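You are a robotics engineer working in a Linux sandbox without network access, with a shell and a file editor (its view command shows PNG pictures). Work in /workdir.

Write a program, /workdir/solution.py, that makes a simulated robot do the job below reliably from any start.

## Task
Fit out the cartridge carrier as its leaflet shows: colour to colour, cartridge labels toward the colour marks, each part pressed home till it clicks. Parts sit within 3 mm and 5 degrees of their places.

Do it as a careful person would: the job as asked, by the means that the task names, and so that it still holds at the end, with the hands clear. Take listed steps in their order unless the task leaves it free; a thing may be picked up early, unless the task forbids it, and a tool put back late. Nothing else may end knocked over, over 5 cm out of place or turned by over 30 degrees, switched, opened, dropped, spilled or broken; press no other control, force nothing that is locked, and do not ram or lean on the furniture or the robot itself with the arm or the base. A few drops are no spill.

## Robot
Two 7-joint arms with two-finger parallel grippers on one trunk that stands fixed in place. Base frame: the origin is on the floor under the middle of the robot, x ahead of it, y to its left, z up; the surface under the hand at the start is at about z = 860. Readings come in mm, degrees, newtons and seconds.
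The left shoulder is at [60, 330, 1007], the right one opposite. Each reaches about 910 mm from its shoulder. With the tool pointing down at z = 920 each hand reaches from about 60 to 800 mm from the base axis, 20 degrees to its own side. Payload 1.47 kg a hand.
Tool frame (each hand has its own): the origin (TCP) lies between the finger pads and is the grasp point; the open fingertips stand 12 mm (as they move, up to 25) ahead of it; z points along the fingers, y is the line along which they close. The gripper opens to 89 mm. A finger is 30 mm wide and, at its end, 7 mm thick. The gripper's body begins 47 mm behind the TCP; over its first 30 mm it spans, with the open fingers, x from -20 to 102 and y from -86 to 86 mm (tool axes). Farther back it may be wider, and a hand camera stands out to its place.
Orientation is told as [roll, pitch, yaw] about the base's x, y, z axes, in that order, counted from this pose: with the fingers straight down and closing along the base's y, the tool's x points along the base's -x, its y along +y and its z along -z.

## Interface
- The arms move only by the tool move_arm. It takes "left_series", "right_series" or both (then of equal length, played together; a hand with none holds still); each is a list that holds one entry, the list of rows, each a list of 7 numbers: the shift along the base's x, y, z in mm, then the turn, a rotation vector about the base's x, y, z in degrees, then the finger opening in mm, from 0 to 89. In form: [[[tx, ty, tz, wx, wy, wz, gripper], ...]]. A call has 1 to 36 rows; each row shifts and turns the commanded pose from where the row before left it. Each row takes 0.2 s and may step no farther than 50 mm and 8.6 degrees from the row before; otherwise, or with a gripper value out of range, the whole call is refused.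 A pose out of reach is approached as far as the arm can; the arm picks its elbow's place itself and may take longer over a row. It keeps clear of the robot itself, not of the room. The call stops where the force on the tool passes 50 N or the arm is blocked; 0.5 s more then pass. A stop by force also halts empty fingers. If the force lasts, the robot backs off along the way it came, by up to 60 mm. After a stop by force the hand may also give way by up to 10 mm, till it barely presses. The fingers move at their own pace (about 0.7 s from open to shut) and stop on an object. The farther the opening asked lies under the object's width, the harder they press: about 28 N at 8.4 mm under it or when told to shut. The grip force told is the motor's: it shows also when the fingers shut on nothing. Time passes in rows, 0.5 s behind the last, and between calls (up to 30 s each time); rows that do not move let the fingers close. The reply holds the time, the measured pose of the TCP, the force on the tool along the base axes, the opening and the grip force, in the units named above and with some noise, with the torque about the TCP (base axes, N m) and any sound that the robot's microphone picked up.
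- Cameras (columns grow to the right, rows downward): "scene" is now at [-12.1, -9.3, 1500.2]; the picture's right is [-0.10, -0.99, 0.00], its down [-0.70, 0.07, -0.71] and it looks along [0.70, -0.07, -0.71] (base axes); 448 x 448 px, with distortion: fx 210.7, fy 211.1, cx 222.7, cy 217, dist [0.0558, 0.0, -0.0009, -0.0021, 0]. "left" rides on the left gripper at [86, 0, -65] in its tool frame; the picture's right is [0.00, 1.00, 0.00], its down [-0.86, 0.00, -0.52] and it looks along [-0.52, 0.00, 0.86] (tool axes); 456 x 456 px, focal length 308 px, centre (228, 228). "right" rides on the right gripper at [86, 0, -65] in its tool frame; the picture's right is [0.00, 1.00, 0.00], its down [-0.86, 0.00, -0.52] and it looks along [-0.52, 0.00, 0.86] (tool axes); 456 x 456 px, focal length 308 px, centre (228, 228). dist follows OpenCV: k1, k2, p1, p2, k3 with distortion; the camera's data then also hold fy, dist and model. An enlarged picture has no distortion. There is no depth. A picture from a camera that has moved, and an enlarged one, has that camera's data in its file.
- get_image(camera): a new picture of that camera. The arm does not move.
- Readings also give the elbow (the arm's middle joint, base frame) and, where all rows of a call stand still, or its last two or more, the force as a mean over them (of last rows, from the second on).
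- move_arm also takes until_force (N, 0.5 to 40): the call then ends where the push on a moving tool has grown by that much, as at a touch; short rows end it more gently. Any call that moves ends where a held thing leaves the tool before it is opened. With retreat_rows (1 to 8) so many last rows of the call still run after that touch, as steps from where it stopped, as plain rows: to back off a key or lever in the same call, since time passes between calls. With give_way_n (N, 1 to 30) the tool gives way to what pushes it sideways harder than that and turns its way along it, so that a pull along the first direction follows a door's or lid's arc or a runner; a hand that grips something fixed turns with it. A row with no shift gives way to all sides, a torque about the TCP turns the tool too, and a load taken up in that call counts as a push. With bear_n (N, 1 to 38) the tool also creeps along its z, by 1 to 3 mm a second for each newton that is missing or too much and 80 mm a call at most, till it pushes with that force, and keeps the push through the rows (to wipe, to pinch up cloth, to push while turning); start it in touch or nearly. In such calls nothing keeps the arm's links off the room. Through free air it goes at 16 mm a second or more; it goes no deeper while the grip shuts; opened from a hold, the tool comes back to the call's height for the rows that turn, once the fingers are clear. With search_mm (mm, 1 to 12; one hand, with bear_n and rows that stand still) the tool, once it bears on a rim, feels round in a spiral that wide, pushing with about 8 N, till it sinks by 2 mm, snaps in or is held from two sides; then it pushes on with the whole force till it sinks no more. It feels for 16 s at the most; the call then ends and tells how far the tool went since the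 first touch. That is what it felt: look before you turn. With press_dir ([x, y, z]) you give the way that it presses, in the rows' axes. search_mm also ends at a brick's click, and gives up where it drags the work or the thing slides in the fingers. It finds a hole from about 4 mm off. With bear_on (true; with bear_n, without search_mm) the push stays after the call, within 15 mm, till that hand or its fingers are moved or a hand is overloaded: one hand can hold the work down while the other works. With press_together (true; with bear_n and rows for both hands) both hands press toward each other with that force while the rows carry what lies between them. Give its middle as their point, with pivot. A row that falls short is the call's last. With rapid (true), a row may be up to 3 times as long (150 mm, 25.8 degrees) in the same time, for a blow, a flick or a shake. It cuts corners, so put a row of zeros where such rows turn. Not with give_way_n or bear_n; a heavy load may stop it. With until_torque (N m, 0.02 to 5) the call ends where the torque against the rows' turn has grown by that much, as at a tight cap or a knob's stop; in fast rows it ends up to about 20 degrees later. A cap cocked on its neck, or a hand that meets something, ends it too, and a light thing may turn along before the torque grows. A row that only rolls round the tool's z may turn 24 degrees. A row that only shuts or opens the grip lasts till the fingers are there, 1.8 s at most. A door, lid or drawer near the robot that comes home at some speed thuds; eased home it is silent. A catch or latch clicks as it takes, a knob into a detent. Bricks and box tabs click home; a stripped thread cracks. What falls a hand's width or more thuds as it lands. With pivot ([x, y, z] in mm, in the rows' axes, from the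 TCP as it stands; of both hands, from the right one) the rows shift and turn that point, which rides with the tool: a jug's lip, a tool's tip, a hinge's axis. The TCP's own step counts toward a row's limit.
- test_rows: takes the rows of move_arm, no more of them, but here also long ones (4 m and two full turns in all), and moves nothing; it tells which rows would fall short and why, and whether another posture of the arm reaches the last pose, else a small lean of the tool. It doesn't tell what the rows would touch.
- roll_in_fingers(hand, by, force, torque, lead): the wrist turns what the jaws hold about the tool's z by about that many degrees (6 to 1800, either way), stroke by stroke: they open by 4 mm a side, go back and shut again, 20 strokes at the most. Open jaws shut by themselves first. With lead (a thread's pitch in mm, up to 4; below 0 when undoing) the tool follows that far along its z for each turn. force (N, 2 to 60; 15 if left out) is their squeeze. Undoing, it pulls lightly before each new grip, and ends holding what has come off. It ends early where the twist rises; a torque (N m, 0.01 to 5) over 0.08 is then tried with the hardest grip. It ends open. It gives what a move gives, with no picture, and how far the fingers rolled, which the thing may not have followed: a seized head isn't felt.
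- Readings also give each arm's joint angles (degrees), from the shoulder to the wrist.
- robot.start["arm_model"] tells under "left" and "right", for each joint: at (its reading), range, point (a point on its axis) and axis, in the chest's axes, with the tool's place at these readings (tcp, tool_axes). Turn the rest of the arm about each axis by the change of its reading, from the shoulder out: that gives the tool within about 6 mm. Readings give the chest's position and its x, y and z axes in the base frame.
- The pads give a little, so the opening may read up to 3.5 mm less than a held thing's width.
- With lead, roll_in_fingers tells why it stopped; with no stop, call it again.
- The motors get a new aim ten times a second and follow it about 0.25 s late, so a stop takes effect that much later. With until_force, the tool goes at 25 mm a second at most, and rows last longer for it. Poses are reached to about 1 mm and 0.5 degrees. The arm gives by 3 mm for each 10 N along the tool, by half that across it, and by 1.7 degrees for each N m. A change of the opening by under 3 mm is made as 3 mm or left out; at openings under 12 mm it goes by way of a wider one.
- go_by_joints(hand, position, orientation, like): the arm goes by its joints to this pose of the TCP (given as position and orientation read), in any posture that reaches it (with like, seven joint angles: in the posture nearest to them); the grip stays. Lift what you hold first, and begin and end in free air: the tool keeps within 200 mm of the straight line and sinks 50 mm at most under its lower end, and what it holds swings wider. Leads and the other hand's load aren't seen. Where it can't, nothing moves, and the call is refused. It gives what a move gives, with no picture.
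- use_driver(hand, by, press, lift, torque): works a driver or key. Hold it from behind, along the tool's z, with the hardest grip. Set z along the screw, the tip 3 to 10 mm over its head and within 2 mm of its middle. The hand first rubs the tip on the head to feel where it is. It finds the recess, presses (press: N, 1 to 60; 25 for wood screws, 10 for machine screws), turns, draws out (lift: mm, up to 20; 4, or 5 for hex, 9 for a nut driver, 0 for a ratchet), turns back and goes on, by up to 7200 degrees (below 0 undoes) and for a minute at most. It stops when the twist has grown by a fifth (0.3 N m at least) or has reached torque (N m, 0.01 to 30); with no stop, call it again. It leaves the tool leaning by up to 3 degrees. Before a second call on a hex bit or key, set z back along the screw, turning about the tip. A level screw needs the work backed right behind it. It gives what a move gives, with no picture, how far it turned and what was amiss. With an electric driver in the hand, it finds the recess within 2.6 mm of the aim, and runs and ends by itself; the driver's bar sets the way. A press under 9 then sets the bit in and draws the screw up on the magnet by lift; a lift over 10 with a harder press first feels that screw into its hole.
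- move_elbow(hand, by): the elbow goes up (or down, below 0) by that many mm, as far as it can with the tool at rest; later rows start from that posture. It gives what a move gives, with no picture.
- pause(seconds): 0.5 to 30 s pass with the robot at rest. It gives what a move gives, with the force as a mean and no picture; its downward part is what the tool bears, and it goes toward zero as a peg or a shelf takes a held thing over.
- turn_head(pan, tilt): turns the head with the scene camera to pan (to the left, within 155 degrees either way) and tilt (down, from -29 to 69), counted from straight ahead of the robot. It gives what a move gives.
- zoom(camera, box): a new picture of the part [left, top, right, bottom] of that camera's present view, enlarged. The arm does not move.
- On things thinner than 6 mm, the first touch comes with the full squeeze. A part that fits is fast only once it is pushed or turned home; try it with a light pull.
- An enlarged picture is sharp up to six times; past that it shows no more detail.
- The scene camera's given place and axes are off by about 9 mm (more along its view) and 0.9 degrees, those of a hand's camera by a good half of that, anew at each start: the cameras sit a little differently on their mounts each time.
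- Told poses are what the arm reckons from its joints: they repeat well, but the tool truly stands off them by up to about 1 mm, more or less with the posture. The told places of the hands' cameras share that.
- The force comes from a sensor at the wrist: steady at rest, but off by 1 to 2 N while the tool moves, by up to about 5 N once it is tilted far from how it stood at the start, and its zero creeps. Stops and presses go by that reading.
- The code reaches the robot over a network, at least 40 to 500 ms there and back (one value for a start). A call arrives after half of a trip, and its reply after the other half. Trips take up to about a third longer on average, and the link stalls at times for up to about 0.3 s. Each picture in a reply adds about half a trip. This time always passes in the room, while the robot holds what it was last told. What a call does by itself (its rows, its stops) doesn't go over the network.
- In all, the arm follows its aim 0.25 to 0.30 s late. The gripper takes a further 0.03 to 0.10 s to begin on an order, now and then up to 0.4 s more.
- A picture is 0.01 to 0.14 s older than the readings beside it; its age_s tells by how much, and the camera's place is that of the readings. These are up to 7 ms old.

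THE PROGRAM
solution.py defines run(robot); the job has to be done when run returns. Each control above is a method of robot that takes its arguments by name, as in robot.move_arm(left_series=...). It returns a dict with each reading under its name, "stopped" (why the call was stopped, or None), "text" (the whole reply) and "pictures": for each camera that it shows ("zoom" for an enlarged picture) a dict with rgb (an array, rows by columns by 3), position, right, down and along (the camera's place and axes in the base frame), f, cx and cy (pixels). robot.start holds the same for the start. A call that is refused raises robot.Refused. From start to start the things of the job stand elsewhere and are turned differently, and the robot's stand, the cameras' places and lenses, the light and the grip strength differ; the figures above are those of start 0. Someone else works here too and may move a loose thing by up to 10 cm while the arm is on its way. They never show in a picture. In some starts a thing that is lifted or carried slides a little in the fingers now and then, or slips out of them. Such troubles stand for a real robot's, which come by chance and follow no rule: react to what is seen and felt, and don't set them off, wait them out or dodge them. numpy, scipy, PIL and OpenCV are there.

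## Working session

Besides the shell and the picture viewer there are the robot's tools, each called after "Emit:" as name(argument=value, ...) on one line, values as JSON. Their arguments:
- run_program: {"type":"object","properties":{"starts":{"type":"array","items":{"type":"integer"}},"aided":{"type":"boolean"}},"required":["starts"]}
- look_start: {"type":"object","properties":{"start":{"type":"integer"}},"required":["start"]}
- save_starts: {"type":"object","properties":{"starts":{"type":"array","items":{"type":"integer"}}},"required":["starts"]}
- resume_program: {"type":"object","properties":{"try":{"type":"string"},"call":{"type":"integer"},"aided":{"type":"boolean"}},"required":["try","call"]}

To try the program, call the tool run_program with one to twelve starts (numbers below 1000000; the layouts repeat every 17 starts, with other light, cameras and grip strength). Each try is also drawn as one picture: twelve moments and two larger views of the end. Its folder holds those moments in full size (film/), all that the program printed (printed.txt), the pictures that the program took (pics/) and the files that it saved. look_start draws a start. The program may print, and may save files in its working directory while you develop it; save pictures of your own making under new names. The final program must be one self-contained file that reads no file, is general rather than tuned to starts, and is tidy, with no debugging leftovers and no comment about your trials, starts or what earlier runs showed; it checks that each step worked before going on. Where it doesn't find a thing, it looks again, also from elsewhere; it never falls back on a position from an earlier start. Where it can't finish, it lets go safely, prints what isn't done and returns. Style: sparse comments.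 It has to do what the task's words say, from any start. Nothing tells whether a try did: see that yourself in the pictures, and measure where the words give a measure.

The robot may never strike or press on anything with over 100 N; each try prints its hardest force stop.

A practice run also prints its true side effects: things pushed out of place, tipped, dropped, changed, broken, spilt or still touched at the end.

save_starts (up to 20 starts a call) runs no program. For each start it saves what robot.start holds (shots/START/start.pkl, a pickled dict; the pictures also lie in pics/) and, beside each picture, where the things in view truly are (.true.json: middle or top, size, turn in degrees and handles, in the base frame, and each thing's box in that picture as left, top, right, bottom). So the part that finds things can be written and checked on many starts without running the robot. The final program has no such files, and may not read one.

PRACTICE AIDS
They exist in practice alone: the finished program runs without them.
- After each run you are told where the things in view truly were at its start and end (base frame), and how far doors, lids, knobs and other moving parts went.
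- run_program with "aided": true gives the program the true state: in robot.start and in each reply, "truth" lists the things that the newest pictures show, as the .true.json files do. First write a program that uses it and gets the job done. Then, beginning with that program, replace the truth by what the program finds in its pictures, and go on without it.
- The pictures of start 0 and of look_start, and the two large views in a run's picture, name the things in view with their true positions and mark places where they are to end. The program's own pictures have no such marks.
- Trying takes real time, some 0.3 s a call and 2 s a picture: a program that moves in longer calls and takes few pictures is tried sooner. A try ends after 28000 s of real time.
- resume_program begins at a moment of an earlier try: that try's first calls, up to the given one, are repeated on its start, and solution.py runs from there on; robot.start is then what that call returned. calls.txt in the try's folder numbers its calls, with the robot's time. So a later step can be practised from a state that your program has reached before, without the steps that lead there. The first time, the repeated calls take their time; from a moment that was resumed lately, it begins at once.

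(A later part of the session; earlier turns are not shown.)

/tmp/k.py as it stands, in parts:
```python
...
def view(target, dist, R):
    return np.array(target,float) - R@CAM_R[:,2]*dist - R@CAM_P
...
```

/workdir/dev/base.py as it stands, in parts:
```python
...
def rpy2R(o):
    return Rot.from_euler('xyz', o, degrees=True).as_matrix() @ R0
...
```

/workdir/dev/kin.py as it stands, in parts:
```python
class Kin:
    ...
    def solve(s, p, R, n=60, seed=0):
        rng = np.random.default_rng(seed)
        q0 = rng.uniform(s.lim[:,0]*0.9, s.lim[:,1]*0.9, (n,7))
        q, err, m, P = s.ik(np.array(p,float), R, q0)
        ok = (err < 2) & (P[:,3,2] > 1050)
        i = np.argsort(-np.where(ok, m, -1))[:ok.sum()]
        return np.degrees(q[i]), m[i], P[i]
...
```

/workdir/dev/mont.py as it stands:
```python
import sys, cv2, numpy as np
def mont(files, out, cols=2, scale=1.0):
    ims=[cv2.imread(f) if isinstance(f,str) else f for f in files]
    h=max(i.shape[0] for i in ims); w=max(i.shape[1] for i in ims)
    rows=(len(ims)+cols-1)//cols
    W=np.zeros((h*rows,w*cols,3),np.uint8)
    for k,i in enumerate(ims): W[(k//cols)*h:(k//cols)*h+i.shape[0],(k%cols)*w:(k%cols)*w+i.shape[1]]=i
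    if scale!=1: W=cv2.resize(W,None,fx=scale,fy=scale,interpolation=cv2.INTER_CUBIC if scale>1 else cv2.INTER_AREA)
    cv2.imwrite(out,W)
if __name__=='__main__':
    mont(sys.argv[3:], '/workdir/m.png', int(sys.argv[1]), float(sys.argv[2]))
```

View /workdir/m.png

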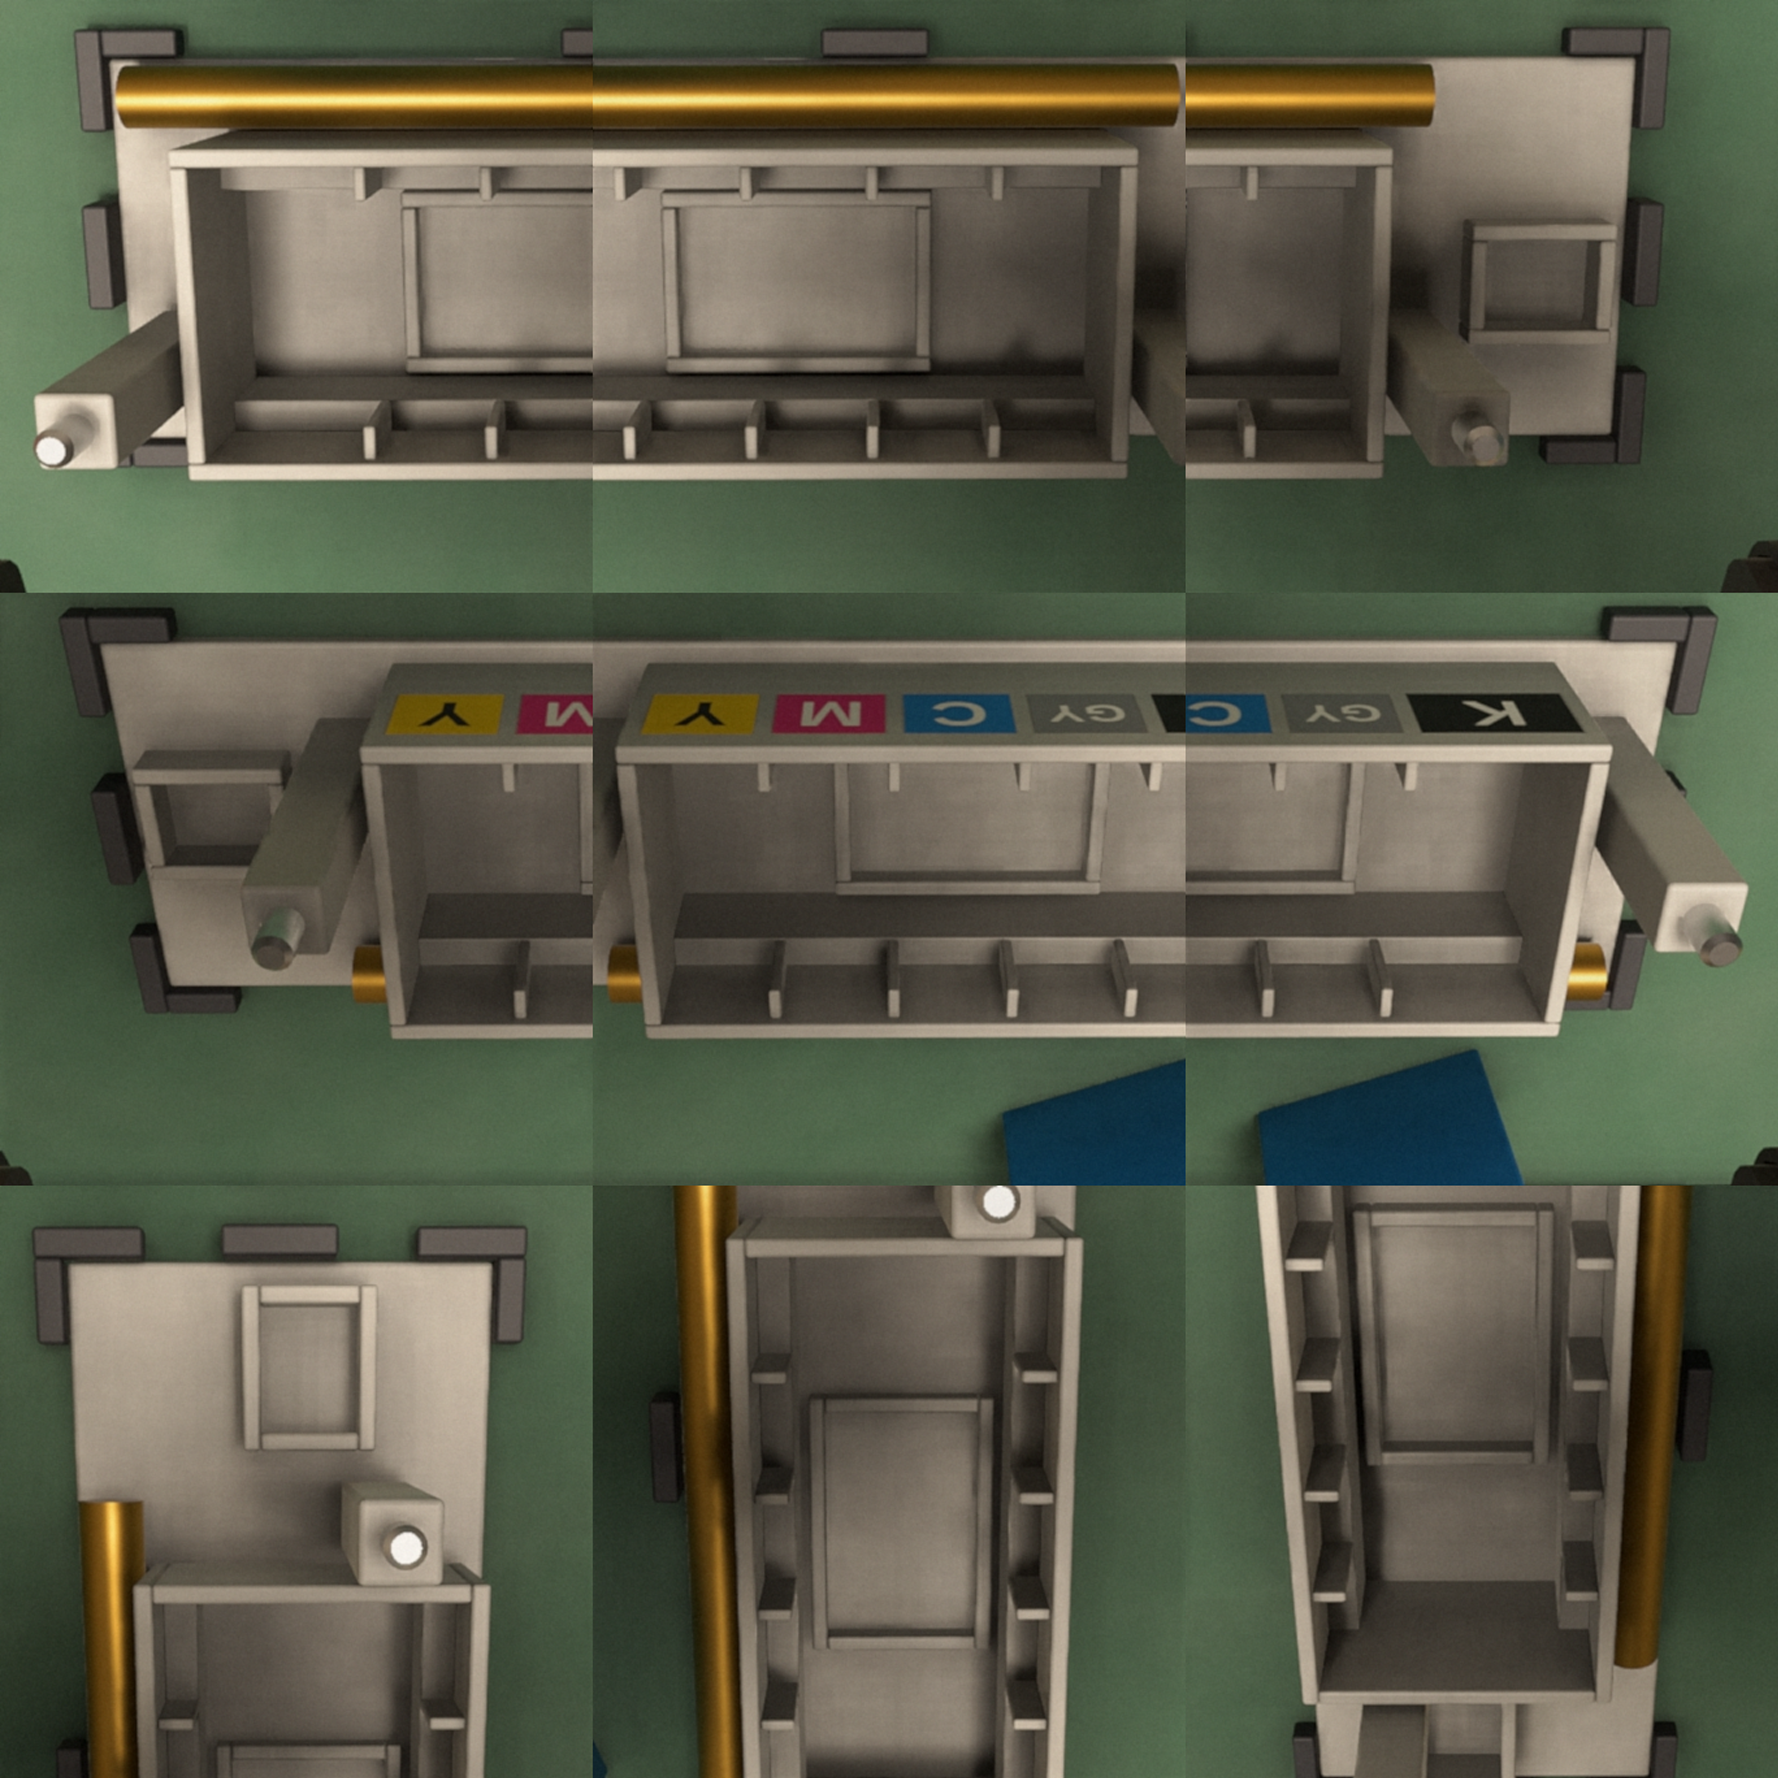

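```bash
cd /workdir; cat dev/base.py > /tmp/t.py; cat >> /tmp/t.py <<'E'
from scipy.optimize import least_squares
np.set_printoptions(suppress=True, precision=1, linewidth=200)
names=['car0_2','car0_1','car0_0','car6_0','car6_1','car6_2','car4_0','car4_1','car8_1']
pics=[pickle.load(open(f'/workdir/runs/005_start0/{n}.pkl','rb')) for n in names]
pts={'wall far+y':[(170,152),(1559,1037)],'wall near+y':[(189,479),(1611,746)],'wall far-y':[(1392,150),(1137,150),(391,1038),(135,1586),(727,1241),(1623,1702)],
'wall near-y':[(1383,477),(361,747),(490,1586),(1083,1240),(1304,1702)],'base near-y':[(1612,433),(102,644),(492,1263)],'base far-y':[(1634,58),(172,986),(68,1263)],
'pin+y':[(51,450),(1720,950)],'pin-y':[(1484,444),(272,952),(407,1548)],'post near-y':[(242,887),(443,1501)],'post far+y':[(326,952),(359,1584)],
'sp near-y':[(1609,342),(135,767),(376,1287)],'sp far+y':[(1472,225),(244,1450)],'sp in near-y':[(1597,330),(361,1303),(151,783)],'hp far+y':[(662,192),(1100,893),(813,1648),(1554,1210)],'hp near-y':[(929,371),(993,1399),(1369,1465)],
'hp in far+y':[(676,207),(1087,883),(827,1637)],
'wall in far-y':[(1120,166),(661,1024),(746,1255)],
'ribfar1':[(997,198),(775,991),(787,1375)],'ribfar2':[(872,198),(894,991),(790,1492)],'ribfar3':[(746,198),(1012,991),(793,1608)],'ribfar4':[(620,198),(1131,991),(795,1720)],
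'ribnear1':[(993,427),(765,791),(1020,1375)],'ledge far -y':[(1101,186),(676,938)],'mark Y -y top':[(385,734)],
}
def obs(x,y):
    c,r=int(x//592.8),int(y//592.8); return r*3+c,((x-c*592.8+.5)/1.3-.5,(y-r*592.8+.5)/1.3-.5)
pts={k:[obs(*p) for p in v] for k,v in pts.items() if len(v)>1}
def res(x):
    out=[]
    for i,(k,v) in enumerate(pts.items()):
        for j,uv in v:
            p=pics[j]; Rc=np.column_stack([p['right'],p['down'],p['along']])
            pos=p['position']+Rc@x[:3]; Rc=Rc@Rot.from_rotvec(x[3:6],degrees=True).as_matrix()
            d=Rc.T@(x[6+3*i:9+3*i]+[621,-115,866]-pos); out+=[p['cx']+p['f']*d[0]/d[2]-uv[0],p['cy']+p['f']*d[1]/d[2]-uv[1]]
    return np.r_[out,x[:3]/4,x[3:6]/.5]
r=least_squares(res,np.zeros(6+3*len(pts)),loss='soft_l1'); print(r.x[:6]); print(np.abs(r.fun).max(), r.fun.std())
for i,k in enumerate(pts): print(k,r.x[6+3*i:9+3*i])
for j in (0,3,6):
  p=pics[j]; rd=p['read']; R=rpy2R(rd['right_orientation']); print(R.T@(p['position']-rd['right_position']), R.T@p['along']*100)
E
python3 /tmp/t.py
```

```text
[ 0.9  5.   0.8  0.1  0.2 -0.4]
10.041441162350566 1.2210987669689004
wall far+y [23.1 73.8 42.8]
wall near+y [-32.3  73.5  42.2]
wall far-y [ 24.4 -40.8  42. ]
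wall near-y [-31.4 -41.1  41.6]
base near-y [-34.1 -92.3   5.5]
base far-y [ 38.5 -91.7   5.9]
pin+y [-16.8  82.   76. ]
pin-y [-15.4 -49.6  75.2]
post near-y [-20.9 -55.2  66.6]
post far+y [ -9.7 -44.1  66.6]
sp near-y [-14.  -87.7  13.4]
sp far+y [  8.1 -61.1  14. ]
sp in near-y [-11.5 -85.   14.6]
hp far+y [13.1 41.5 10.6]
hp near-y [-20.5  -8.6  11.3]
hp in far+y [10.4 38.8 11.5]
wall in far-y [ 21.5 -38.3  41.7]
ribfar1 [ 15.8 -18.5  39.6]
ribfar2 [15.6  2.1 39.5]
ribfar3 [15.5 22.7 39.6]
ribfar4 [15.4 43.4 39.7]
ribnear1 [-22.8 -18.7  39.5]
ledge far -y [ 16.  -38.   22.6]Traceback (most recent call last):
  File "/tmp/t.py", line 73, in <module>
    p=pics[j]; rd=p['read']; R=rpy2R(rd['right_orientation']); print(R.T@(p['position']-rd['right_position']), R.T@p['along']*100)
                                     ~~^^^^^^^^^^^^^^^^^^^^^
KeyError: 'right_orientation'
```

```bash
cd /workdir; mkdir -p src; cat > src/10_geom.py <<'E'
import numpy as np
import cv2
from scipy.spatial.transform import Rotation

X, Y, Z = np.eye(3)
DOWN = np.diag([-1.0, 1.0, -1.0])


# ---------------------------------------------------------------- geometry

def frame(R=None, p=(0, 0, 0)):
    T = np.eye(4)
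    if R is not None:
        T[:3, :3] = R
    T[:3, 3] = p
    return T


def inverse(T):
    return frame(T[:3, :3].T, -T[:3, :3].T @ T[:3, 3])


def apply(T, P):
    return np.asarray(P, float) @ T[:3, :3].T + T[:3, 3]


def turn(axis, degrees=1.0):
    return Rotation.from_rotvec(np.asarray(axis, float) * degrees, degrees=True).as_matrix()


def turn_between(Ra, Rb):
    return Rotation.from_matrix(Rb[:3, :3] @ Ra[:3, :3].T).as_rotvec(degrees=True)


def shifted(T, d):
    return frame(T[:3, :3], T[:3, 3] + d)


def nudged(T, x):
    """T shifted by x[:3] mm and turned by x[3:] degrees about its own origin, in base axes."""
    return frame(turn(x[3:6]) @ T[:3, :3], T[:3, 3] + x[:3])


def gap(A, B):
    return np.r_[B[:3, 3] - A[:3, 3], turn_between(A, B)]


def norm(v):
    return np.linalg.norm(v, axis=-1)


def unit(v):
    return v / np.maximum(norm(v), 1e-9)[..., None]


def tool_axes(yaw=0.0, pitch=0.0, roll=0.0):
    return Rotation.from_euler('xyz', [roll, pitch, yaw], degrees=True).as_matrix() @ DOWN


class Shape:
    """Boxes (x0, x1, y0, y1, z0, z1), upright cones (x, y, z0, z1, r0, r1) and painted rectangles."""

    def __init__(self, boxes=(), cones=(), paint=(), bevel=0.0, step=1.5):
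        b = np.array(boxes, float).reshape(-1, 3, 2)
        self.lo, self.hi = b.min(2), b.max(2)
        self.cones = np.array(cones, float).reshape(-1, 6)
        self.paint, self.bevel, self.step = paint, bevel, step
        self._edges = None

    def depth(self, P):
        """Distance from the surface, below zero inside."""
        q = np.maximum(self.lo - P[:, None], P[:, None] - self.hi)
        d = [norm(np.maximum(q, 0)) + np.minimum(q.max(2), 0)]
        for x, y, z0, z1, r0, r1 in self.cones:
            r = np.interp(P[:, 2], [z0, z1], [r0, r1])
            q = np.c_[norm(P[:, :2] - [x, y]) - r, np.maximum(z0 - P[:, 2], P[:, 2] - z1)]
            d.append((norm(np.maximum(q, 0)) + np.minimum(q.max(1), 0))[:, None])
        return np.hstack(d).min(1)

    def hides(self, eye, P, grow=-0.05):
        """Which of the points P this shape hides from the eye."""
        D = P - eye
        D[np.abs(D) < 1e-9] = 1e-9
        a, b = (self.lo - grow - eye) / D[:, None], (self.hi + grow - eye) / D[:, None]
        enter, leave = np.minimum(a, b).max(2), np.maximum(a, b).min(2)
        hit = ((enter < leave) & (enter < 1) & (leave > 0)).any(1)
        for x, y, z0, z1, r0, r1 in self.cones:
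            o = eye[:2] - [x, y]
            qa, qb = (D[:, :2] ** 2).sum(1), D[:, :2] @ o
            disc = qb ** 2 - qa * (o @ o - (min(r0, r1) + grow) ** 2)
            root = np.sqrt(np.maximum(disc, 0))
            a, b = (z0 - grow - eye[2]) / D[:, 2], (z1 + grow - eye[2]) / D[:, 2]
            enter = np.maximum((-qb - root) / qa, np.minimum(a, b))
            leave = np.minimum((-qb + root) / qa, np.maximum(a, b))
            hit |= (disc > 0) & (enter < leave) & (enter < 1) & (leave > 0)
        return hit

    def edges(self):
        """Rows of point, direction, the two faces' normals, bevel and solid number."""
        if self._edges is None:
            rows = []

            def line(a, b, n1, n2, bevel, k):
                n = max(1, int((norm(b - a) - 1) / self.step))
                for s in (np.arange(n) + 1) / (n + 1):
                    rows.append(np.r_[a + s * (b - a), unit(b - a), n1, n2, bevel, k])

            for k, (lo, hi) in enumerate(zip(self.lo, self.hi)):
                for i, j, m in ((0, 1, 2), (1, 2, 0), (2, 0, 1)):
                    for sj, sm in ((-1, -1), (-1, 1), (1, -1), (1, 1)):
                        a = lo.copy()
                        a[j], a[m] = (lo, hi)[sj > 0][j], (lo, hi)[sm > 0][m]
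                        n1, n2 = sj * np.eye(3)[j], sm * np.eye(3)[m]
                        line(a, a + (hi - lo) * np.eye(3)[i], n1, n2, self.bevel, k)
            for k, (x, y, z0, z1, r0, r1) in enumerate(self.cones, len(self.lo)):
                for z, r, cap in ((z0, r0, -Z), (z1, r1, Z)):
                    for t in np.linspace(0, 2 * np.pi, max(12, int(6.3 * r / self.step)), endpoint=False):
                        out = np.array([np.cos(t), np.sin(t), 0])
                        side = unit(out + Z * (r0 - r1) / (z1 - z0))
                        rows.append(np.r_[[x, y, z] + r * out, np.cross(Z, out), side, cap, 0, k])
            E = np.array(rows)
            free = [self.depth(E[:, :3] + 0.2 * E[:, i:i + 3] - 0.1 * E[:, j:j + 3]) > 0
                    for i, j in ((6, 9), (9, 6))]
            rows = list(E[free[0] & free[1]])
            for corners, n in self.paint:
                corners = np.array(corners, float)
                for a, b in zip(corners, np.roll(corners, 1, 0)):
                    line(a, b, n, n, 0, -1)
            self._edges = np.array(rows)
        return self._edges

    def outline(self, eye):
        """The edge points seen from the eye: point, direction, outward normal (zero at a crease), row."""
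        E = self.edges()
        P, D, n1, n2 = E[:, :3], E[:, 3:6], E[:, 6:9], E[:, 9:12]
        v = unit(eye - P)
        f1, f2 = (n1 * v).sum(1), (n2 * v).sum(1)
        rim = (f1 > 0) != (f2 > 0)
        out = unit(np.cross(D, v))
        out *= np.sign((out * (n1 + n2)).sum(1))[:, None]
        P = P + E[:, 12:13] * (np.where(rim[:, None], out, unit(n1 + n2)) - n1 - n2)
        keep = (np.maximum(f1, f2) > 0.02) & (rim | (np.minimum(f1, f2) > 0.08))
        rows = [np.c_[P, D, out * rim[:, None], np.arange(len(P))][keep]]
        probe = [(E[:, :3] + 0.05 * (n1 + n2))[keep]]
        for k, (x, y, z0, z1, r0, r1) in enumerate(self.cones):
            o = eye[:2] - [x, y]
            reach = (r0 + (r1 - r0) * (eye[2] - z0) / (z1 - z0)) / max(norm(o), 1e-6)
            if abs(reach) > 0.97 or z1 - z0 < 2:
                continue
            s = np.linspace(0, 1, int((z1 - z0) / self.step) + 2)[1:-1, None]
            for side in (-1, 1):
                t = np.arctan2(o[1], o[0]) + side * np.arccos(reach)
                n = np.array([np.cos(t), np.sin(t), 0])
                a, b = [x, y, z0] + r0 * n, [x, y, z1] + r1 * n
                rows.append(np.c_[a + s * (b - a), np.tile(np.r_[unit(b - a), n, -1 - k], (len(s), 1))])
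                probe.append(a + s * (b - a) + 0.05 * n)
        return np.vstack(rows)[~self.hides(eye, np.vstack(probe))]
E
cat > src/30_fit.py <<'E'


# ---------------------------------------------------------------- pictures and edge fitting

CAMERA = frame(np.column_stack([Y, [-0.8563, 0, -0.5165], [-0.5165, 0, 0.8563]]), [86, 0, -65])


class View:
    def __init__(self, picture, mount=np.eye(4), opening=89.0):
        axes = np.column_stack([picture['right'], picture['down'], picture['along']])
        self.told = frame(Rotation.from_matrix(axes).as_matrix(), picture['position'])
        self.T = self.told @ mount
        self.tool = self.told @ inverse(CAMERA)
        self.opening = opening
        self.f, self.c = picture['f'], np.array([picture['cx'], picture['cy']]) - 0.5
        self.rgb = np.asarray(picture['rgb'])
        self.img = cv2.GaussianBlur(self.rgb.astype(np.float32), (0, 0), 0.8)

    def project(self, P):
        d = (P - self.T[:3, 3]) @ self.T[:3, :3]
        return self.c + self.f * d[..., :2] / np.maximum(d[..., 2:], 1.0)

    def on_plane(self, uv, z):
        d = np.concatenate([(uv - self.c) / self.f, np.ones_like(uv[..., :1])], -1) @ self.T[:3, :3].T
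        return self.T[:3, 3] + d * (z - self.T[2, 3]) / np.minimum(d[..., 2:], -1e-3)

    def scale(self, p):
        return self.f / max((p - self.T[:3, 3]) @ self.T[:3, 2], 1.0)

    def within(self, uv, edge=3):
        return ((uv > edge) & (uv < np.array(self.rgb.shape[1::-1]) - 1 - edge)).all(-1)

    def clear(self, P, others=()):
        """Which points are in the picture and hidden neither by the fingers nor by the others."""
        ok = self.within(self.project(P))
        for shape, T, grow in [(fingers(self.opening), self.tool, 1.0)] + [(s, T, 0.3) for s, T in others]:
            back = inverse(T)
            ok[ok] = ~shape.hides(apply(back, self.T[:3, 3]), apply(back, P[ok]), grow)
        return ok

    def outline(self, shape, T, others=()):
        O = shape.outline(apply(inverse(T), self.T[:3, 3]))
        return O[self.clear(apply(T, O[:, :3]), others)]

    def normals(self, O, T):
        """Pixels of the outline points and the picture's normals there, outward at a silhouette."""
        uv = self.project(apply(T, O[:, :3]))
        t = unit(self.project(apply(T, O[:, :3] + 0.1 * O[:, 3:6])) - uv)
        n = np.c_[-t[:, 1], t[:, 0]]
        out = self.project(apply(T, O[:, :3] + 0.1 * O[:, 6:9])) - uv
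        return uv, n * np.where((n * out).sum(1) < 0, -1, 1)[:, None]


def sample(img, uv):
    flat = uv.reshape(len(uv), -1, 2).astype(np.float32)
    out = cv2.remap(img, flat, None, cv2.INTER_LINEAR, borderMode=cv2.BORDER_REPLICATE)
    return out.reshape(uv.shape[:-1] + img.shape[2:])


def find_edges(view, uv, n, reach):
    """Offsets along n to the picture's edge near each pixel, and how far each is trusted."""
    s = np.arange(-int(reach) - 3, int(reach) + 4)
    line = uv[:, None] + s[:, None] * n[:, None]
    along = n[:, None, ::-1] * [1, -1]
    v = sum(sample(view.img, line + k * along) for k in (-1.5, 0, 1.5)) / 3
    g = norm(v[:, 2:] - v[:, :-2]) / 2
    a, b, c = g[:, :-2], g[:, 1:-1], g[:, 2:]
    s = s[2:-2]
    merit = np.sqrt(b) * np.exp(-(s / (reach + 0.5)) ** 2) * ((b >= a) & (b >= c))
    i = np.arange(len(uv)), merit.argmax(1)
    fine = 0.5 * (a[i] - c[i]) / np.minimum(a[i] - 2 * b[i] + c[i], -1e-6)
    return s[i[1]] + np.clip(fine, -0.5, 0.5), np.clip((b[i] - 1.0) / 4, 0, 1) * (merit[i] > 0)


def edge_rows(view, O, T, reach):
    """Linear equations for nudged(T, x) from the edges found within reach mm, in mm."""
    uv, n = view.normals(O, T)
    k = view.scale(T[:3, 3])
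    off, w = find_edges(view, uv, n, max(reach * k, 1.5))
    P = apply(T, O[:, :3])
    J = np.column_stack([((view.project(P + 0.1 * a) - uv) * n).sum(1) for a in np.eye(3)]) * 10 / k
    J = np.c_[J, np.radians(np.cross(P - T[:3, 3], J))]
    r = off / k
    return J, r, w / (1 + (r / max(0.4 * reach, 0.6 / k)) ** 2) ** 2


def fit(shape, T, views, sigma, others=(), reaches=(2, 2, 1.2, 0.8, 0.5, 0.5), prior=None, axes=np.eye(3)):
    """Pose that lays the shape's edges on the pictures', and the share of them that is matched.

    sigma: how far the pose may lie from the prior, along and about the given axes."""
    prior = T if prior is None else prior
    W = np.kron(np.eye(2), axes[:3, :3].T) / np.array(sigma, float)[:, None]
    matched = 0.0
    for i, reach in enumerate(reaches):
        if i % 2 == 0:
            seen = [(v, O) for v in views for O in [v.outline(shape, T, others)] if len(O) > 8]
        if not seen:
            return T, 0.0
        J, r, w = map(np.concatenate, zip(*[edge_rows(v, O, T, reach) for v, O in seen]))
        matched = w.mean()
        w = w * 40 * len(seen) / len(w) / 0.1 ** 2
        H = J.T @ (J * w[:, None]) + W.T @ W
        T = nudged(T, np.linalg.solve(H, J.T @ (w * r) - W.T @ W @ gap(prior, T)))
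    return T, matched
E
cat > src/20_models.py <<'E'


def tip(opening):
    """How far the fingertips stand ahead of the TCP."""
    return np.sqrt(55.0 ** 2 - (opening / 2 - 9) ** 2) - 29.9


def fingers(opening):
    t, y = tip(opening), opening / 2
    parts = [(15, 0, 7, 39, 0), (8, 7, 13.5, 52, 9), (8, 3, 20, 56, 38), (15, 5, 24, 90, 42), (8, 5, 60, 90, 52)]
    return Shape([(-w, w, s * (y + a), s * (y + b), t - z0, t - z1) for s in (-1, 1) for w, a, b, z0, z1 in parts])
E
cat > dev/tools.py <<'E'
import pickle, glob, sys, json, time
np.set_printoptions(suppress=True, precision=2, linewidth=200)
def load(f): return pickle.load(open(f,'rb'))
def draw(view, items, scale=2, others=()):
    im = cv2.resize(view.rgb[:,:,::-1], None, fx=scale, fy=scale, interpolation=cv2.INTER_CUBIC)
    for shape,T in items:
        O = view.outline(shape,T,[o for o in list(items)+list(others) if o[1] is not T])
        for u in (view.project(apply(T,O[:,:3]))+0.5)*scale-0.5:
            cv2.circle(im,(int(u[0]*16),int(u[1]*16)),16,(255,255,0),-1,cv2.LINE_AA,4)
    return im
sys.path.insert(0,'/workdir/dev')
from mont import mont
E
cat > dev/measure.py <<'E'
def ring(x0,x1,y0,y1,t,z0,z1):
    return [(x0-t,x0,y0-t,y1+t,z0,z1),(x1,x1+t,y0-t,y1+t,z0,z1),(x0,x1,y0-t,y0,z0,z1),(x0,x1,y1,y1+t,z0,z1)]
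B=[(-36.5,37,-93,94,0,4)]+ring(-29.5,21.5,-38.3,71,2.5,4,40.5)+[(-29.5,-23.3,-38.3,71,4,21),(15.3,21.5,-38.3,71,4,21)]
for y in (-18.5,2.1,22.7,43.4): B+=[(-29.5,-23.3,y-.8,y+.8,21,38),(15.3,21.5,y-.8,y+.8,21,38)]
B+=ring(-18.3,10.3,-6,38.7,2.5,4,10)+ring(-11.8,4.8,-85,-64,2.5,4,12.5)+[(-21.5,-10.5,-55.2,-44.1,4,65),(-21.5,-10.5,76.5,87.5,4,65)]
C=[(-16,-49.6,65,72.5,3,3),(-16,-49.6,72.5,74,3,2),(-16,82,65,72.5,3,3),(-16,82,72.5,74,3,2)]
B=np.array(B,float); C=np.array(C,float)
mount=frame(turn([.1,.2,-.4]),[.9,5,.8])
files=sorted(glob.glob('/workdir/runs/005_start0/car?.pkl')+glob.glob('/workdir/runs/005_start0/car?_?.pkl'))
views=[View(load(f),mount) for f in files]; grp=[int(f.split('car')[-1][0]) for f in files]
T0=frame(turn(Z,0.5),[621,-115,867.5]); Ts=[T0]*10
bev=0.4
for it,reach in enumerate([1.5,1.2,1,.8,.6,.5,.4,.4,.4]):
    S=Shape(B,C,bevel=bev,step=1.5)
    Ts=[fit(S,Ts[g],[v for v,k in zip(views,grp) if k==g],[3,3,3,1,1,1],reaches=(2,2,1.5,1,1,.7) if it==0 else (reach,reach))[0] for g in range(10)]
    nb=B.size; n=nb+60+1+6; H=np.zeros((n,n)); b=np.zeros(n); E=S.edges(); cnt=np.zeros(nb); res=[]
    for v,g in zip(views,grp):
        O=v.outline(S,Ts[g]); J,r,w=edge_rows(v,O,Ts[g],reach); Jm=J[:,:3]@Ts[g][:3,:3]
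        A=np.zeros((len(O),n)); A[:,nb+6*g:nb+6*g+6]=J
        for i,o in enumerate(O):
            k=int(E[int(o[9]),13]) if o[9]>=0 else len(B)-int(o[9])-1
            if k>=len(B):
                A[i,nb+61+3*((k-len(B))//2):][:3]=Jm[i]; continue
            e=E[int(o[9])]
            for nn in (e[6:9],e[9:12]):
                ax=np.abs(nn).argmax(); idx=k*6+ax*2+(nn[ax]>0); A[i,idx]=Jm[i,ax]; cnt[idx]+=w[i]*Jm[i,ax]**2
            A[i,nb+60]=Jm[i]@(o[:3]-e[:3])/bev
        H+=A.T@(A*w[:,None]); b+=A.T@(w*r); res.append(np.sqrt((w*r*r).sum()/w.sum()))
    x=np.linalg.solve(H+np.diag(np.r_[np.ones(nb)*3,np.ones(60)*.01,1e5,np.ones(6)]),b)
    B+=x[:nb].reshape(-1,6)
    for k in range(4): d=x[nb+61+3*(k//2):][:3]; C[k,:2]+=d[:2]; C[k,2:4]+=d[2]
    Ts=[nudged(T,x[nb+6*g:nb+6*g+6]) for g,T in enumerate(Ts)]
    print(it,np.mean(res))
for bb,c in zip(B,cnt.reshape(-1,6)): print(' '.join(f'{v:7.2f}' if k>3 else '      .' for v,k in zip(bb,c)))
print(C)
for T in Ts: print(gap(T0,T))
S=Shape(B,C,bevel=bev,step=1.5)
mont([draw(views[i],[(S,Ts[grp[i]])]) for i in (files.index('/workdir/runs/005_start0/car6.pkl'),files.index('/workdir/runs/005_start0/car2_0.pkl'))],'/workdir/m.png',2)
E
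cat src/10* src/20* src/30* dev/tools.py dev/measure.py > /tmp/t.py; time python3 /tmp/t.py
```

```text
0 0.2659645027522931
1 0.1790304847132977
2 0.14423396427183144
3 0.12165070452123947
4 0.10838648731051592
5 0.1015472104267285
6 0.09375416366072514
7 0.09416751627973052
8 0.09403826925354072
 -35.69   37.47  -92.47   95.45    3.35    3.84
 -32.24  -29.23  -41.23   73.86       .   39.92
  21.13   24.17  -41.36   73.94       .   39.82
 -29.13       .  -41.43  -38.49       .   39.83
 -29.45   21.84   71.08   74.16       .   39.96
      .  -23.23       .       .       .   21.06
  15.44       .       .       .       .   20.40
      .  -23.39  -19.74  -17.74       .   38.01
  15.46       .  -19.68  -17.74   21.32   37.92
      .  -23.41    0.99    3.06       .   38.10
  15.48       .    1.01    2.97   21.35   38.03
      .  -23.43   21.69   23.74       .   38.13
  15.44       .   21.73   23.75   21.48   38.08
      .  -23.46   42.44   44.47       .   38.07
  15.45       .   42.46   44.51   21.50   38.08
 -21.19  -18.31   -8.72   41.26       .    9.51
  10.08   12.99   -8.50   41.53       .    9.48
      .       .   -8.61   -6.09       .    8.88
      .       .   38.79   41.27       .    8.86
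 -15.29  -12.49  -87.97  -61.51       .   12.85
   4.38    7.18  -88.08  -61.37       .   12.81
 -11.90       .  -87.99  -85.10       .   12.82
 -11.99    4.84  -64.17  -61.46       .   12.92
 -21.66  -10.13  -55.68  -43.97       .   64.76
 -21.61  -10.22   76.68   88.31       .   64.55
[[-15.88 -49.84  65.4   72.9    3.     3.  ]
 [-15.88 -49.84  72.9   74.4    3.     2.  ]
 [-15.79  82.37  65.43  72.93   3.     3.  ]
 [-15.79  82.37  72.93  74.43   3.     2.  ]]
[ 0.06  0.27  0.33  0.38 -0.28  0.01]
[ 0.3   0.08 -0.31  0.38 -0.38 -0.17]
[ 0.08  0.08 -0.1   0.14 -0.38 -0.1 ]
[ 0.55  0.07 -0.06 -0.09 -0.5  -0.03]
[ 0.27  0.57 -0.23 -0.06 -0.32  0.06]
[ 0.49 -0.13  0.27 -0.39 -0.36 -0.04]
[ 0.87  0.07  0.19 -0.19 -0.2  -0.14]
[ 0.58  0.01  0.45 -0.08 -0.04 -0.16]
[ 0.52 -0.54 -0.2  -0.    0.1  -0.15]
[ 0.07  0.1   0.33  0.42 -0.15 -0.13]
real	0m45.778s
user	1m1.256s
sys	0m2.069s
```

View /workdir/m.png

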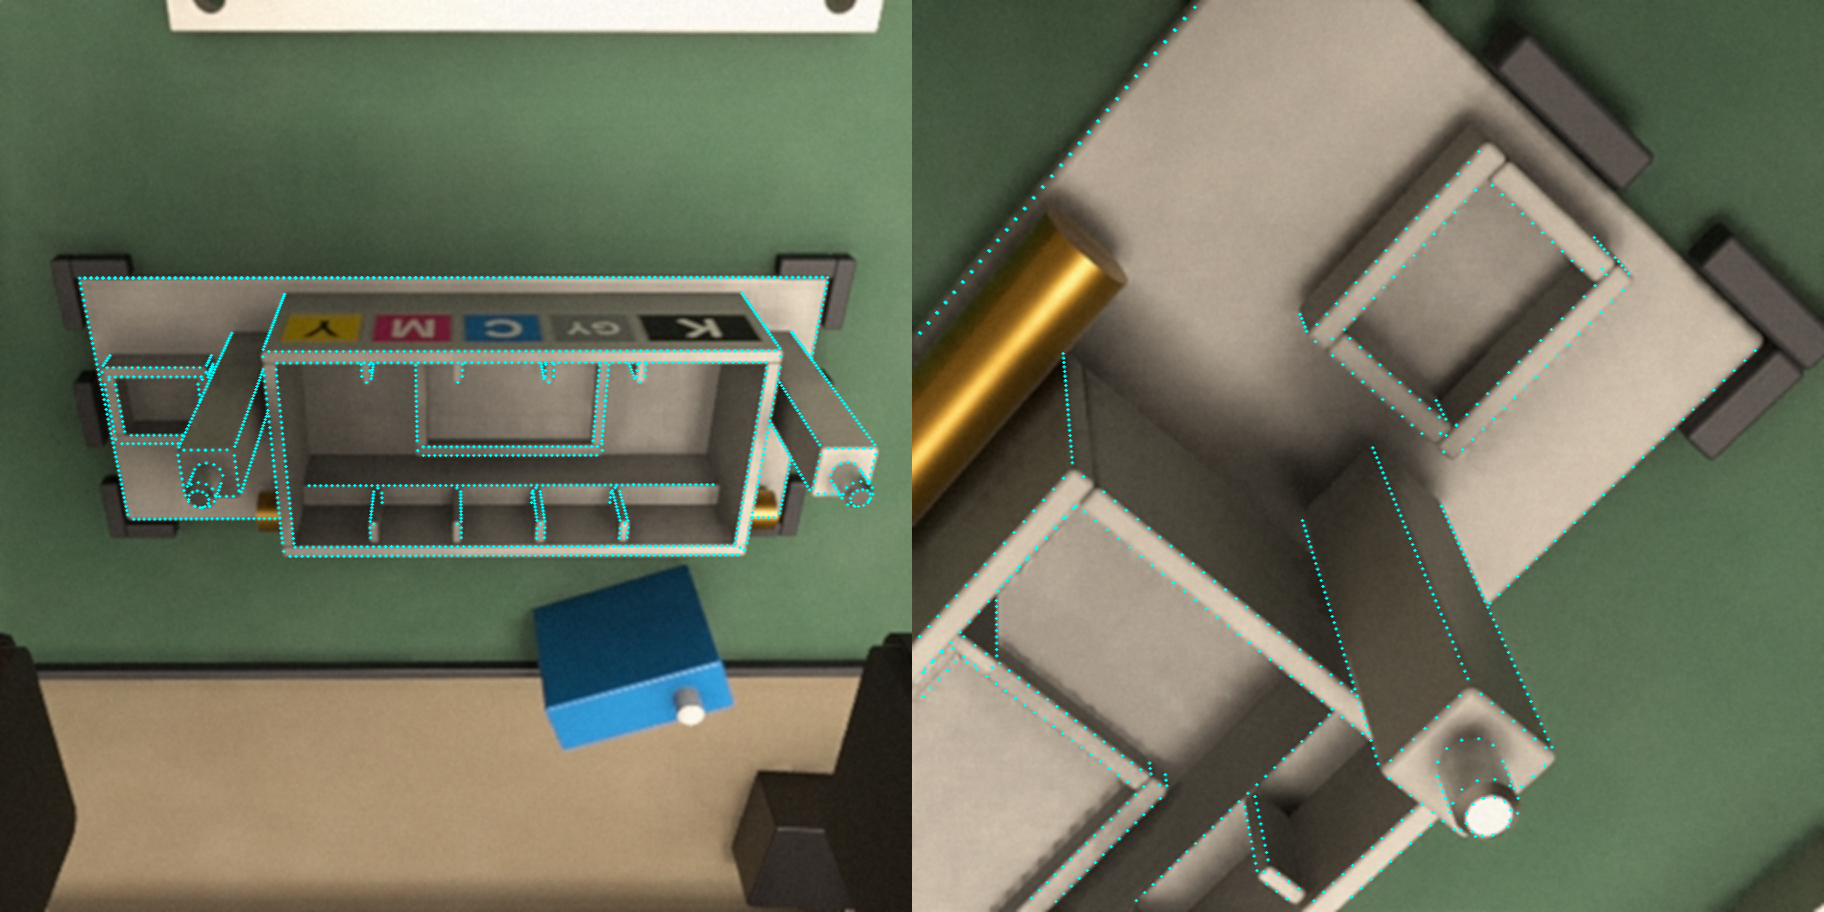

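```bash
cd /workdir
cat > src/20_models.py <<'E'


# ---------------------------------------------------------------- the hand, the carrier and the parts

def tip(opening):
    """How far the fingertips stand ahead of the TCP."""
    return np.sqrt(55.0 ** 2 - (opening / 2 - 9) ** 2) - 29.9


def fingers(opening):
    t, y = tip(opening), opening / 2
    parts = [(15, 0, 7, 39, 0), (8, 7, 13.5, 52, 9), (8, 3, 20, 56, 38), (15, 5, 24, 90, 42), (8, 5, 60, 90, 52)]
    return Shape([(-w, w, s * (y + a), s * (y + b), t - z0, t - z1) for s in (-1, 1) for w, a, b, z0, z1 in parts])


def walls(x, y, dx, dy, z0, z1, t=3):
    return [(x - dx - t, x - dx, y - dy - t, y + dy + t, z0, z1), (x + dx, x + dx + t, y - dy - t, y + dy + t, z0, z1),
            (x - dx, x + dx, y - dy - t, y - dy, z0, z1), (x - dx, x + dx, y + dy, y + dy + t, z0, z1)]


# Carrier axes: from the middle of its underside, x away from the colour marks, y toward the black slot.
SLOTS = {'black': 57, 'grey': 32, 'blue': 11, 'pink': -10, 'yellow': -31}
FLOOR, LEDGE, WALL, POST = 3, 20, 39, 64.5
CARRIER = Shape(
    [(-37, 37, -95, 95, 0, FLOOR)] + walls(-5, 15, 25.5, 55.5, FLOOR, WALL)
    + walls(-5, 15, 14.4, 22.4, FLOOR, 9) + walls(-5, -77, 8.4, 10.4, FLOOR, 12)
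    + [(x, x + 6, -40.5, 70.5, FLOOR, LEDGE) for x in (-30.5, 14.5)]
    + [(x, x + 6, y - 1, y + 1, LEDGE, 37.5) for x in (-30.5, 14.5) for y in (-20.5, 0.5, 21.5, 42.5)]
    + [(-23, -11, y - 6, y + 6, FLOOR, POST) for y in (-52, 82)],
    [(-17, y, *c) for y in (-52, 82) for c in ((POST, 73, 3, 3), (73, 74, 3, 2))], bevel=0.4, step=2.5)
E
cat > src/50_arm.py <<'E'


# ---------------------------------------------------------------- arms

class Trouble(Exception):
    """A step went wrong in a way that a fresh look and another go may mend."""


class Kinematics:
    REST = np.radians([20, 10, 0, 90, 0, 85, 0])
    WEIGHT = np.array([0.5, 0.5, 0.8, 0.2, 0.8, 0.3, 0.2])

    def __init__(self, model, chest):
        self.at, self.limit = np.radians(model['at']), np.radians(model['range'])
        self.point = apply(chest, model['point'])
        self.axis = unit(np.array(model['axis']) @ chest[:3, :3].T)
        self.tool = chest @ frame(Rotation.from_matrix(np.array(model['tool_axes']).T).as_matrix(), model['tcp'])
        self.cross = np.array([np.cross(np.eye(3), a) for a in self.axis])

    def forward(self, q):
        """Tool poses, joint points and joint axes for rows of joint angles."""
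        n = len(q)
        R, t = np.tile(np.eye(3), (n, 1, 1)), np.zeros((n, 3))
        P, A, T = np.zeros((n, 7, 3)), np.zeros((n, 7, 3)), np.tile(np.eye(4), (n, 1, 1))
        for j, K in enumerate(self.cross):
            d = (q[:, j] - self.at[j])[:, None, None]
            P[:, j], A[:, j] = R @ self.point[j] + t, R @ self.axis[j]
            R = R @ (np.eye(3) + np.sin(d) * K + (1 - np.cos(d)) * (K @ K))
            t = P[:, j] - R @ self.point[j]
        T[:, :3, :3], T[:, :3, 3] = R, t
        return T @ self.tool, P, A

    def descend(self, goals, q, rounds=36):
        middle, half = self.limit.mean(1), np.ptp(self.limit, axis=1) / 2
        for i in range(rounds):
            T, P, A = self.forward(q)
            twist = Rotation.from_matrix(goals[:, :3, :3] @ T[:, :3, :3].transpose(0, 2, 1)).as_rotvec()
            e = np.c_[(goals - T)[:, :3, 3] / 300, twist]
            Jt = np.concatenate([np.cross(A, T[:, None, :3, 3] - P) / 300, A], 2)
            J = Jt.transpose(0, 2, 1)
            ease = -(0.5 * ((q - middle) / half) ** 7 + 0.25 * self.WEIGHT * (q - self.REST)) * (i < rounds - 7)
            dq = Jt @ np.linalg.solve(J @ Jt + 2e-3 * np.eye(6), e[..., None] - J @ ease[..., None])
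            dq = dq[..., 0] + ease
            q = np.clip(q + dq / np.maximum(1, 2 * np.abs(dq).max(1))[:, None], *self.limit.T)
        return q, 300 * norm(e), P

    def solve(self, goals, surface):
        """The easiest posture for each tool pose, and its cost (infinite where there is none)."""
        seeds = self.REST + np.radians([[0, 0, 0, 0, a, 0, b] for a in (-50, 50) for b in (-120, 0, 120)])
        n, m = len(goals), len(seeds)
        q, miss, P = self.descend(np.repeat(goals, m, 0), np.tile(seeds, (n, 1)))
        room = np.degrees(np.minimum(q - self.limit[:, 0], self.limit[:, 1] - q))
        cost = (self.WEIGHT * (q - self.REST) ** 2).sum(1) + (np.maximum(40 - room, 0) ** 2).sum(1) / 150
        bad = (miss > 2) | (room.min(1) < 12) | (room[:, 3] < 27) | (np.abs(q[:, 5]) < 0.25)
        bad |= (P[:, 3, 2] < surface + 200) | (P[:, 5, 2] < surface + 100) | (P[:, 5, 0] < 170)
        cost = np.where(bad, np.inf, cost).reshape(n, m)
        best = np.arange(n), cost.argmin(1)
        return q.reshape(n, m, 7)[best], cost[best]


class Arm:
    def __init__(self, robot, hand):
        self.robot, self.hand = robot, hand
        self.side = 1 if hand == 'left' else -1
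        chest = frame(np.array(robot.start['chest axes']).T, robot.start['chest position'])
        self.kin = Kinematics(robot.start['arm_model'][hand], chest)
        self.mount = np.eye(4)
        self.asked = 89.0
        self.read(robot.start)

    def read(self, reply):
        roll, pitch, yaw = reply[self.hand + '_orientation']
        self.T = frame(tool_axes(yaw, pitch, roll), reply[self.hand + '_position'])
        self.q = np.radians(reply[self.hand + '_joint angles'])
        self.width, self.force = reply[self.hand + '_width'], np.array(reply[self.hand + '_ft_force'])
        self.reply = reply
        return reply

    def play(self, steps, **options):
        rows = [[*map(float, s), float(self.asked)] for s in steps]
        for i in range(0, len(rows), 36):
            reply = self.read(self.robot.move_arm(**{self.hand + '_series': [rows[i:i + 36]]}, **options))
            if reply['stopped']:
                break
        return reply

    def follow(self, poses, step=35.0, rest=0, **options):
        steps, last = [], self.T
        for T in poses:
            d = gap(last, T)
            n = int(max(norm(d[:3]) / step, norm(d[3:]) / 8)) + 1
            steps += [d / n] * n
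            last = T
        return self.play(steps + [np.zeros(6)] * rest, **options)

    def grip(self, opening):
        self.asked = float(np.clip(opening, 0, 89))
        return self.play([np.zeros(6)] * 2)

    def by_joints(self, T, q):
        angles = Rotation.from_matrix(T[:3, :3] @ DOWN).as_euler('xyz', degrees=True)
        return self.read(self.robot.go_by_joints(hand=self.hand, position=T[:3, 3].tolist(),
                                                 orientation=angles.tolist(), like=np.degrees(q).tolist()))

    def picture(self, zoom=1.0, at=None):
        """A picture enlarged so many times, about the point at or else above the fingers."""
        size = int(456 / min(max(zoom, 1), 6))
        centre = np.array([228.0, 0.0])
        if at is not None:
            d = apply(inverse(self.T @ CAMERA @ self.mount), at)
            centre = 228 + 308 * d[:2] / max(d[2], 1)
        left, top = (int(v) for v in np.clip(centre - size / 2, 0, 456 - size))
        if size == 456:
            picture = self.robot.get_image(camera=self.hand)['pictures'][self.hand]
        else:
            picture = self.robot.zoom(camera=self.hand, box=[left, top, left + size, top + size])['pictures']['zoom']
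        return View(picture, self.mount, self.width)
E
cat > dev/collect.py <<'E'
import pickle
N=[0]
def keep(arm, name, *a, **k):
    v = arm.picture(*a, **k)
    pickle.dump(dict(rgb=v.rgb, position=v.told[:3,3], right=v.told[:3,0], down=v.told[:3,1], along=v.told[:3,2], f=v.f, cx=v.c[0]+.5, cy=v.c[1]+.5, hand=arm.hand, width=arm.width, T=arm.T, truth=arm.reply.get('truth')), open(name+'.pkl','wb'))
    return v
def goto(arm, T):
    q,c = arm.kin.solve(T[None], 860)
    if not np.isfinite(c[0]): print('no ik', T[:3,3]); return False
    try: arm.by_joints(T,q[0])
    except Exception as e: print(e); return False
    return True
def eye(p, R): return frame(R, np.array(p,float)-R@CAMERA[:3,3])
def aim(p, dist, R): return eye(np.array(p,float)-R@CAMERA[:3,2]*dist, R)
def run(robot):
    L, R = Arm(robot,'left'), Arm(robot,'right')
    TT = {t['name']:t for t in robot.start['truth']}
    c = np.array(TT['carrier body']['centre'])
    goto(R, frame(tool_axes(-60),[330,-420,1120]))
    for A in (L,R):
        s=A.side; h=A.hand[0]
        goto(A, eye([380, -70+s*230, 1170], tool_axes(-25))); keep(A,h+'0',1.2)
        goto(A, eye([380, -70, 1170], tool_axes(-25 if s<0 else 0))); keep(A,h+'1',1.2); keep(A,h+'c0',2.2,c)
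        goto(A, aim(c,260,tool_axes(-90*s,10))); keep(A,h+'c1',1.7,c)
        goto(A, eye([c[0]+150, c[1]+s*30, 1150], tool_axes(180))); keep(A,h+'2',1.2); keep(A,h+'c2',2,c)
        goto(A, eye([c[0]+150, c[1]+s*240, 1150], tool_axes(180))); keep(A,h+'3',1.2)
        goto(A, frame(tool_axes(180),[330,420*s,1120]))
E
cat src/10* src/20* src/30* src/50* dev/collect.py > solution.py
```

```text
(no output)
```

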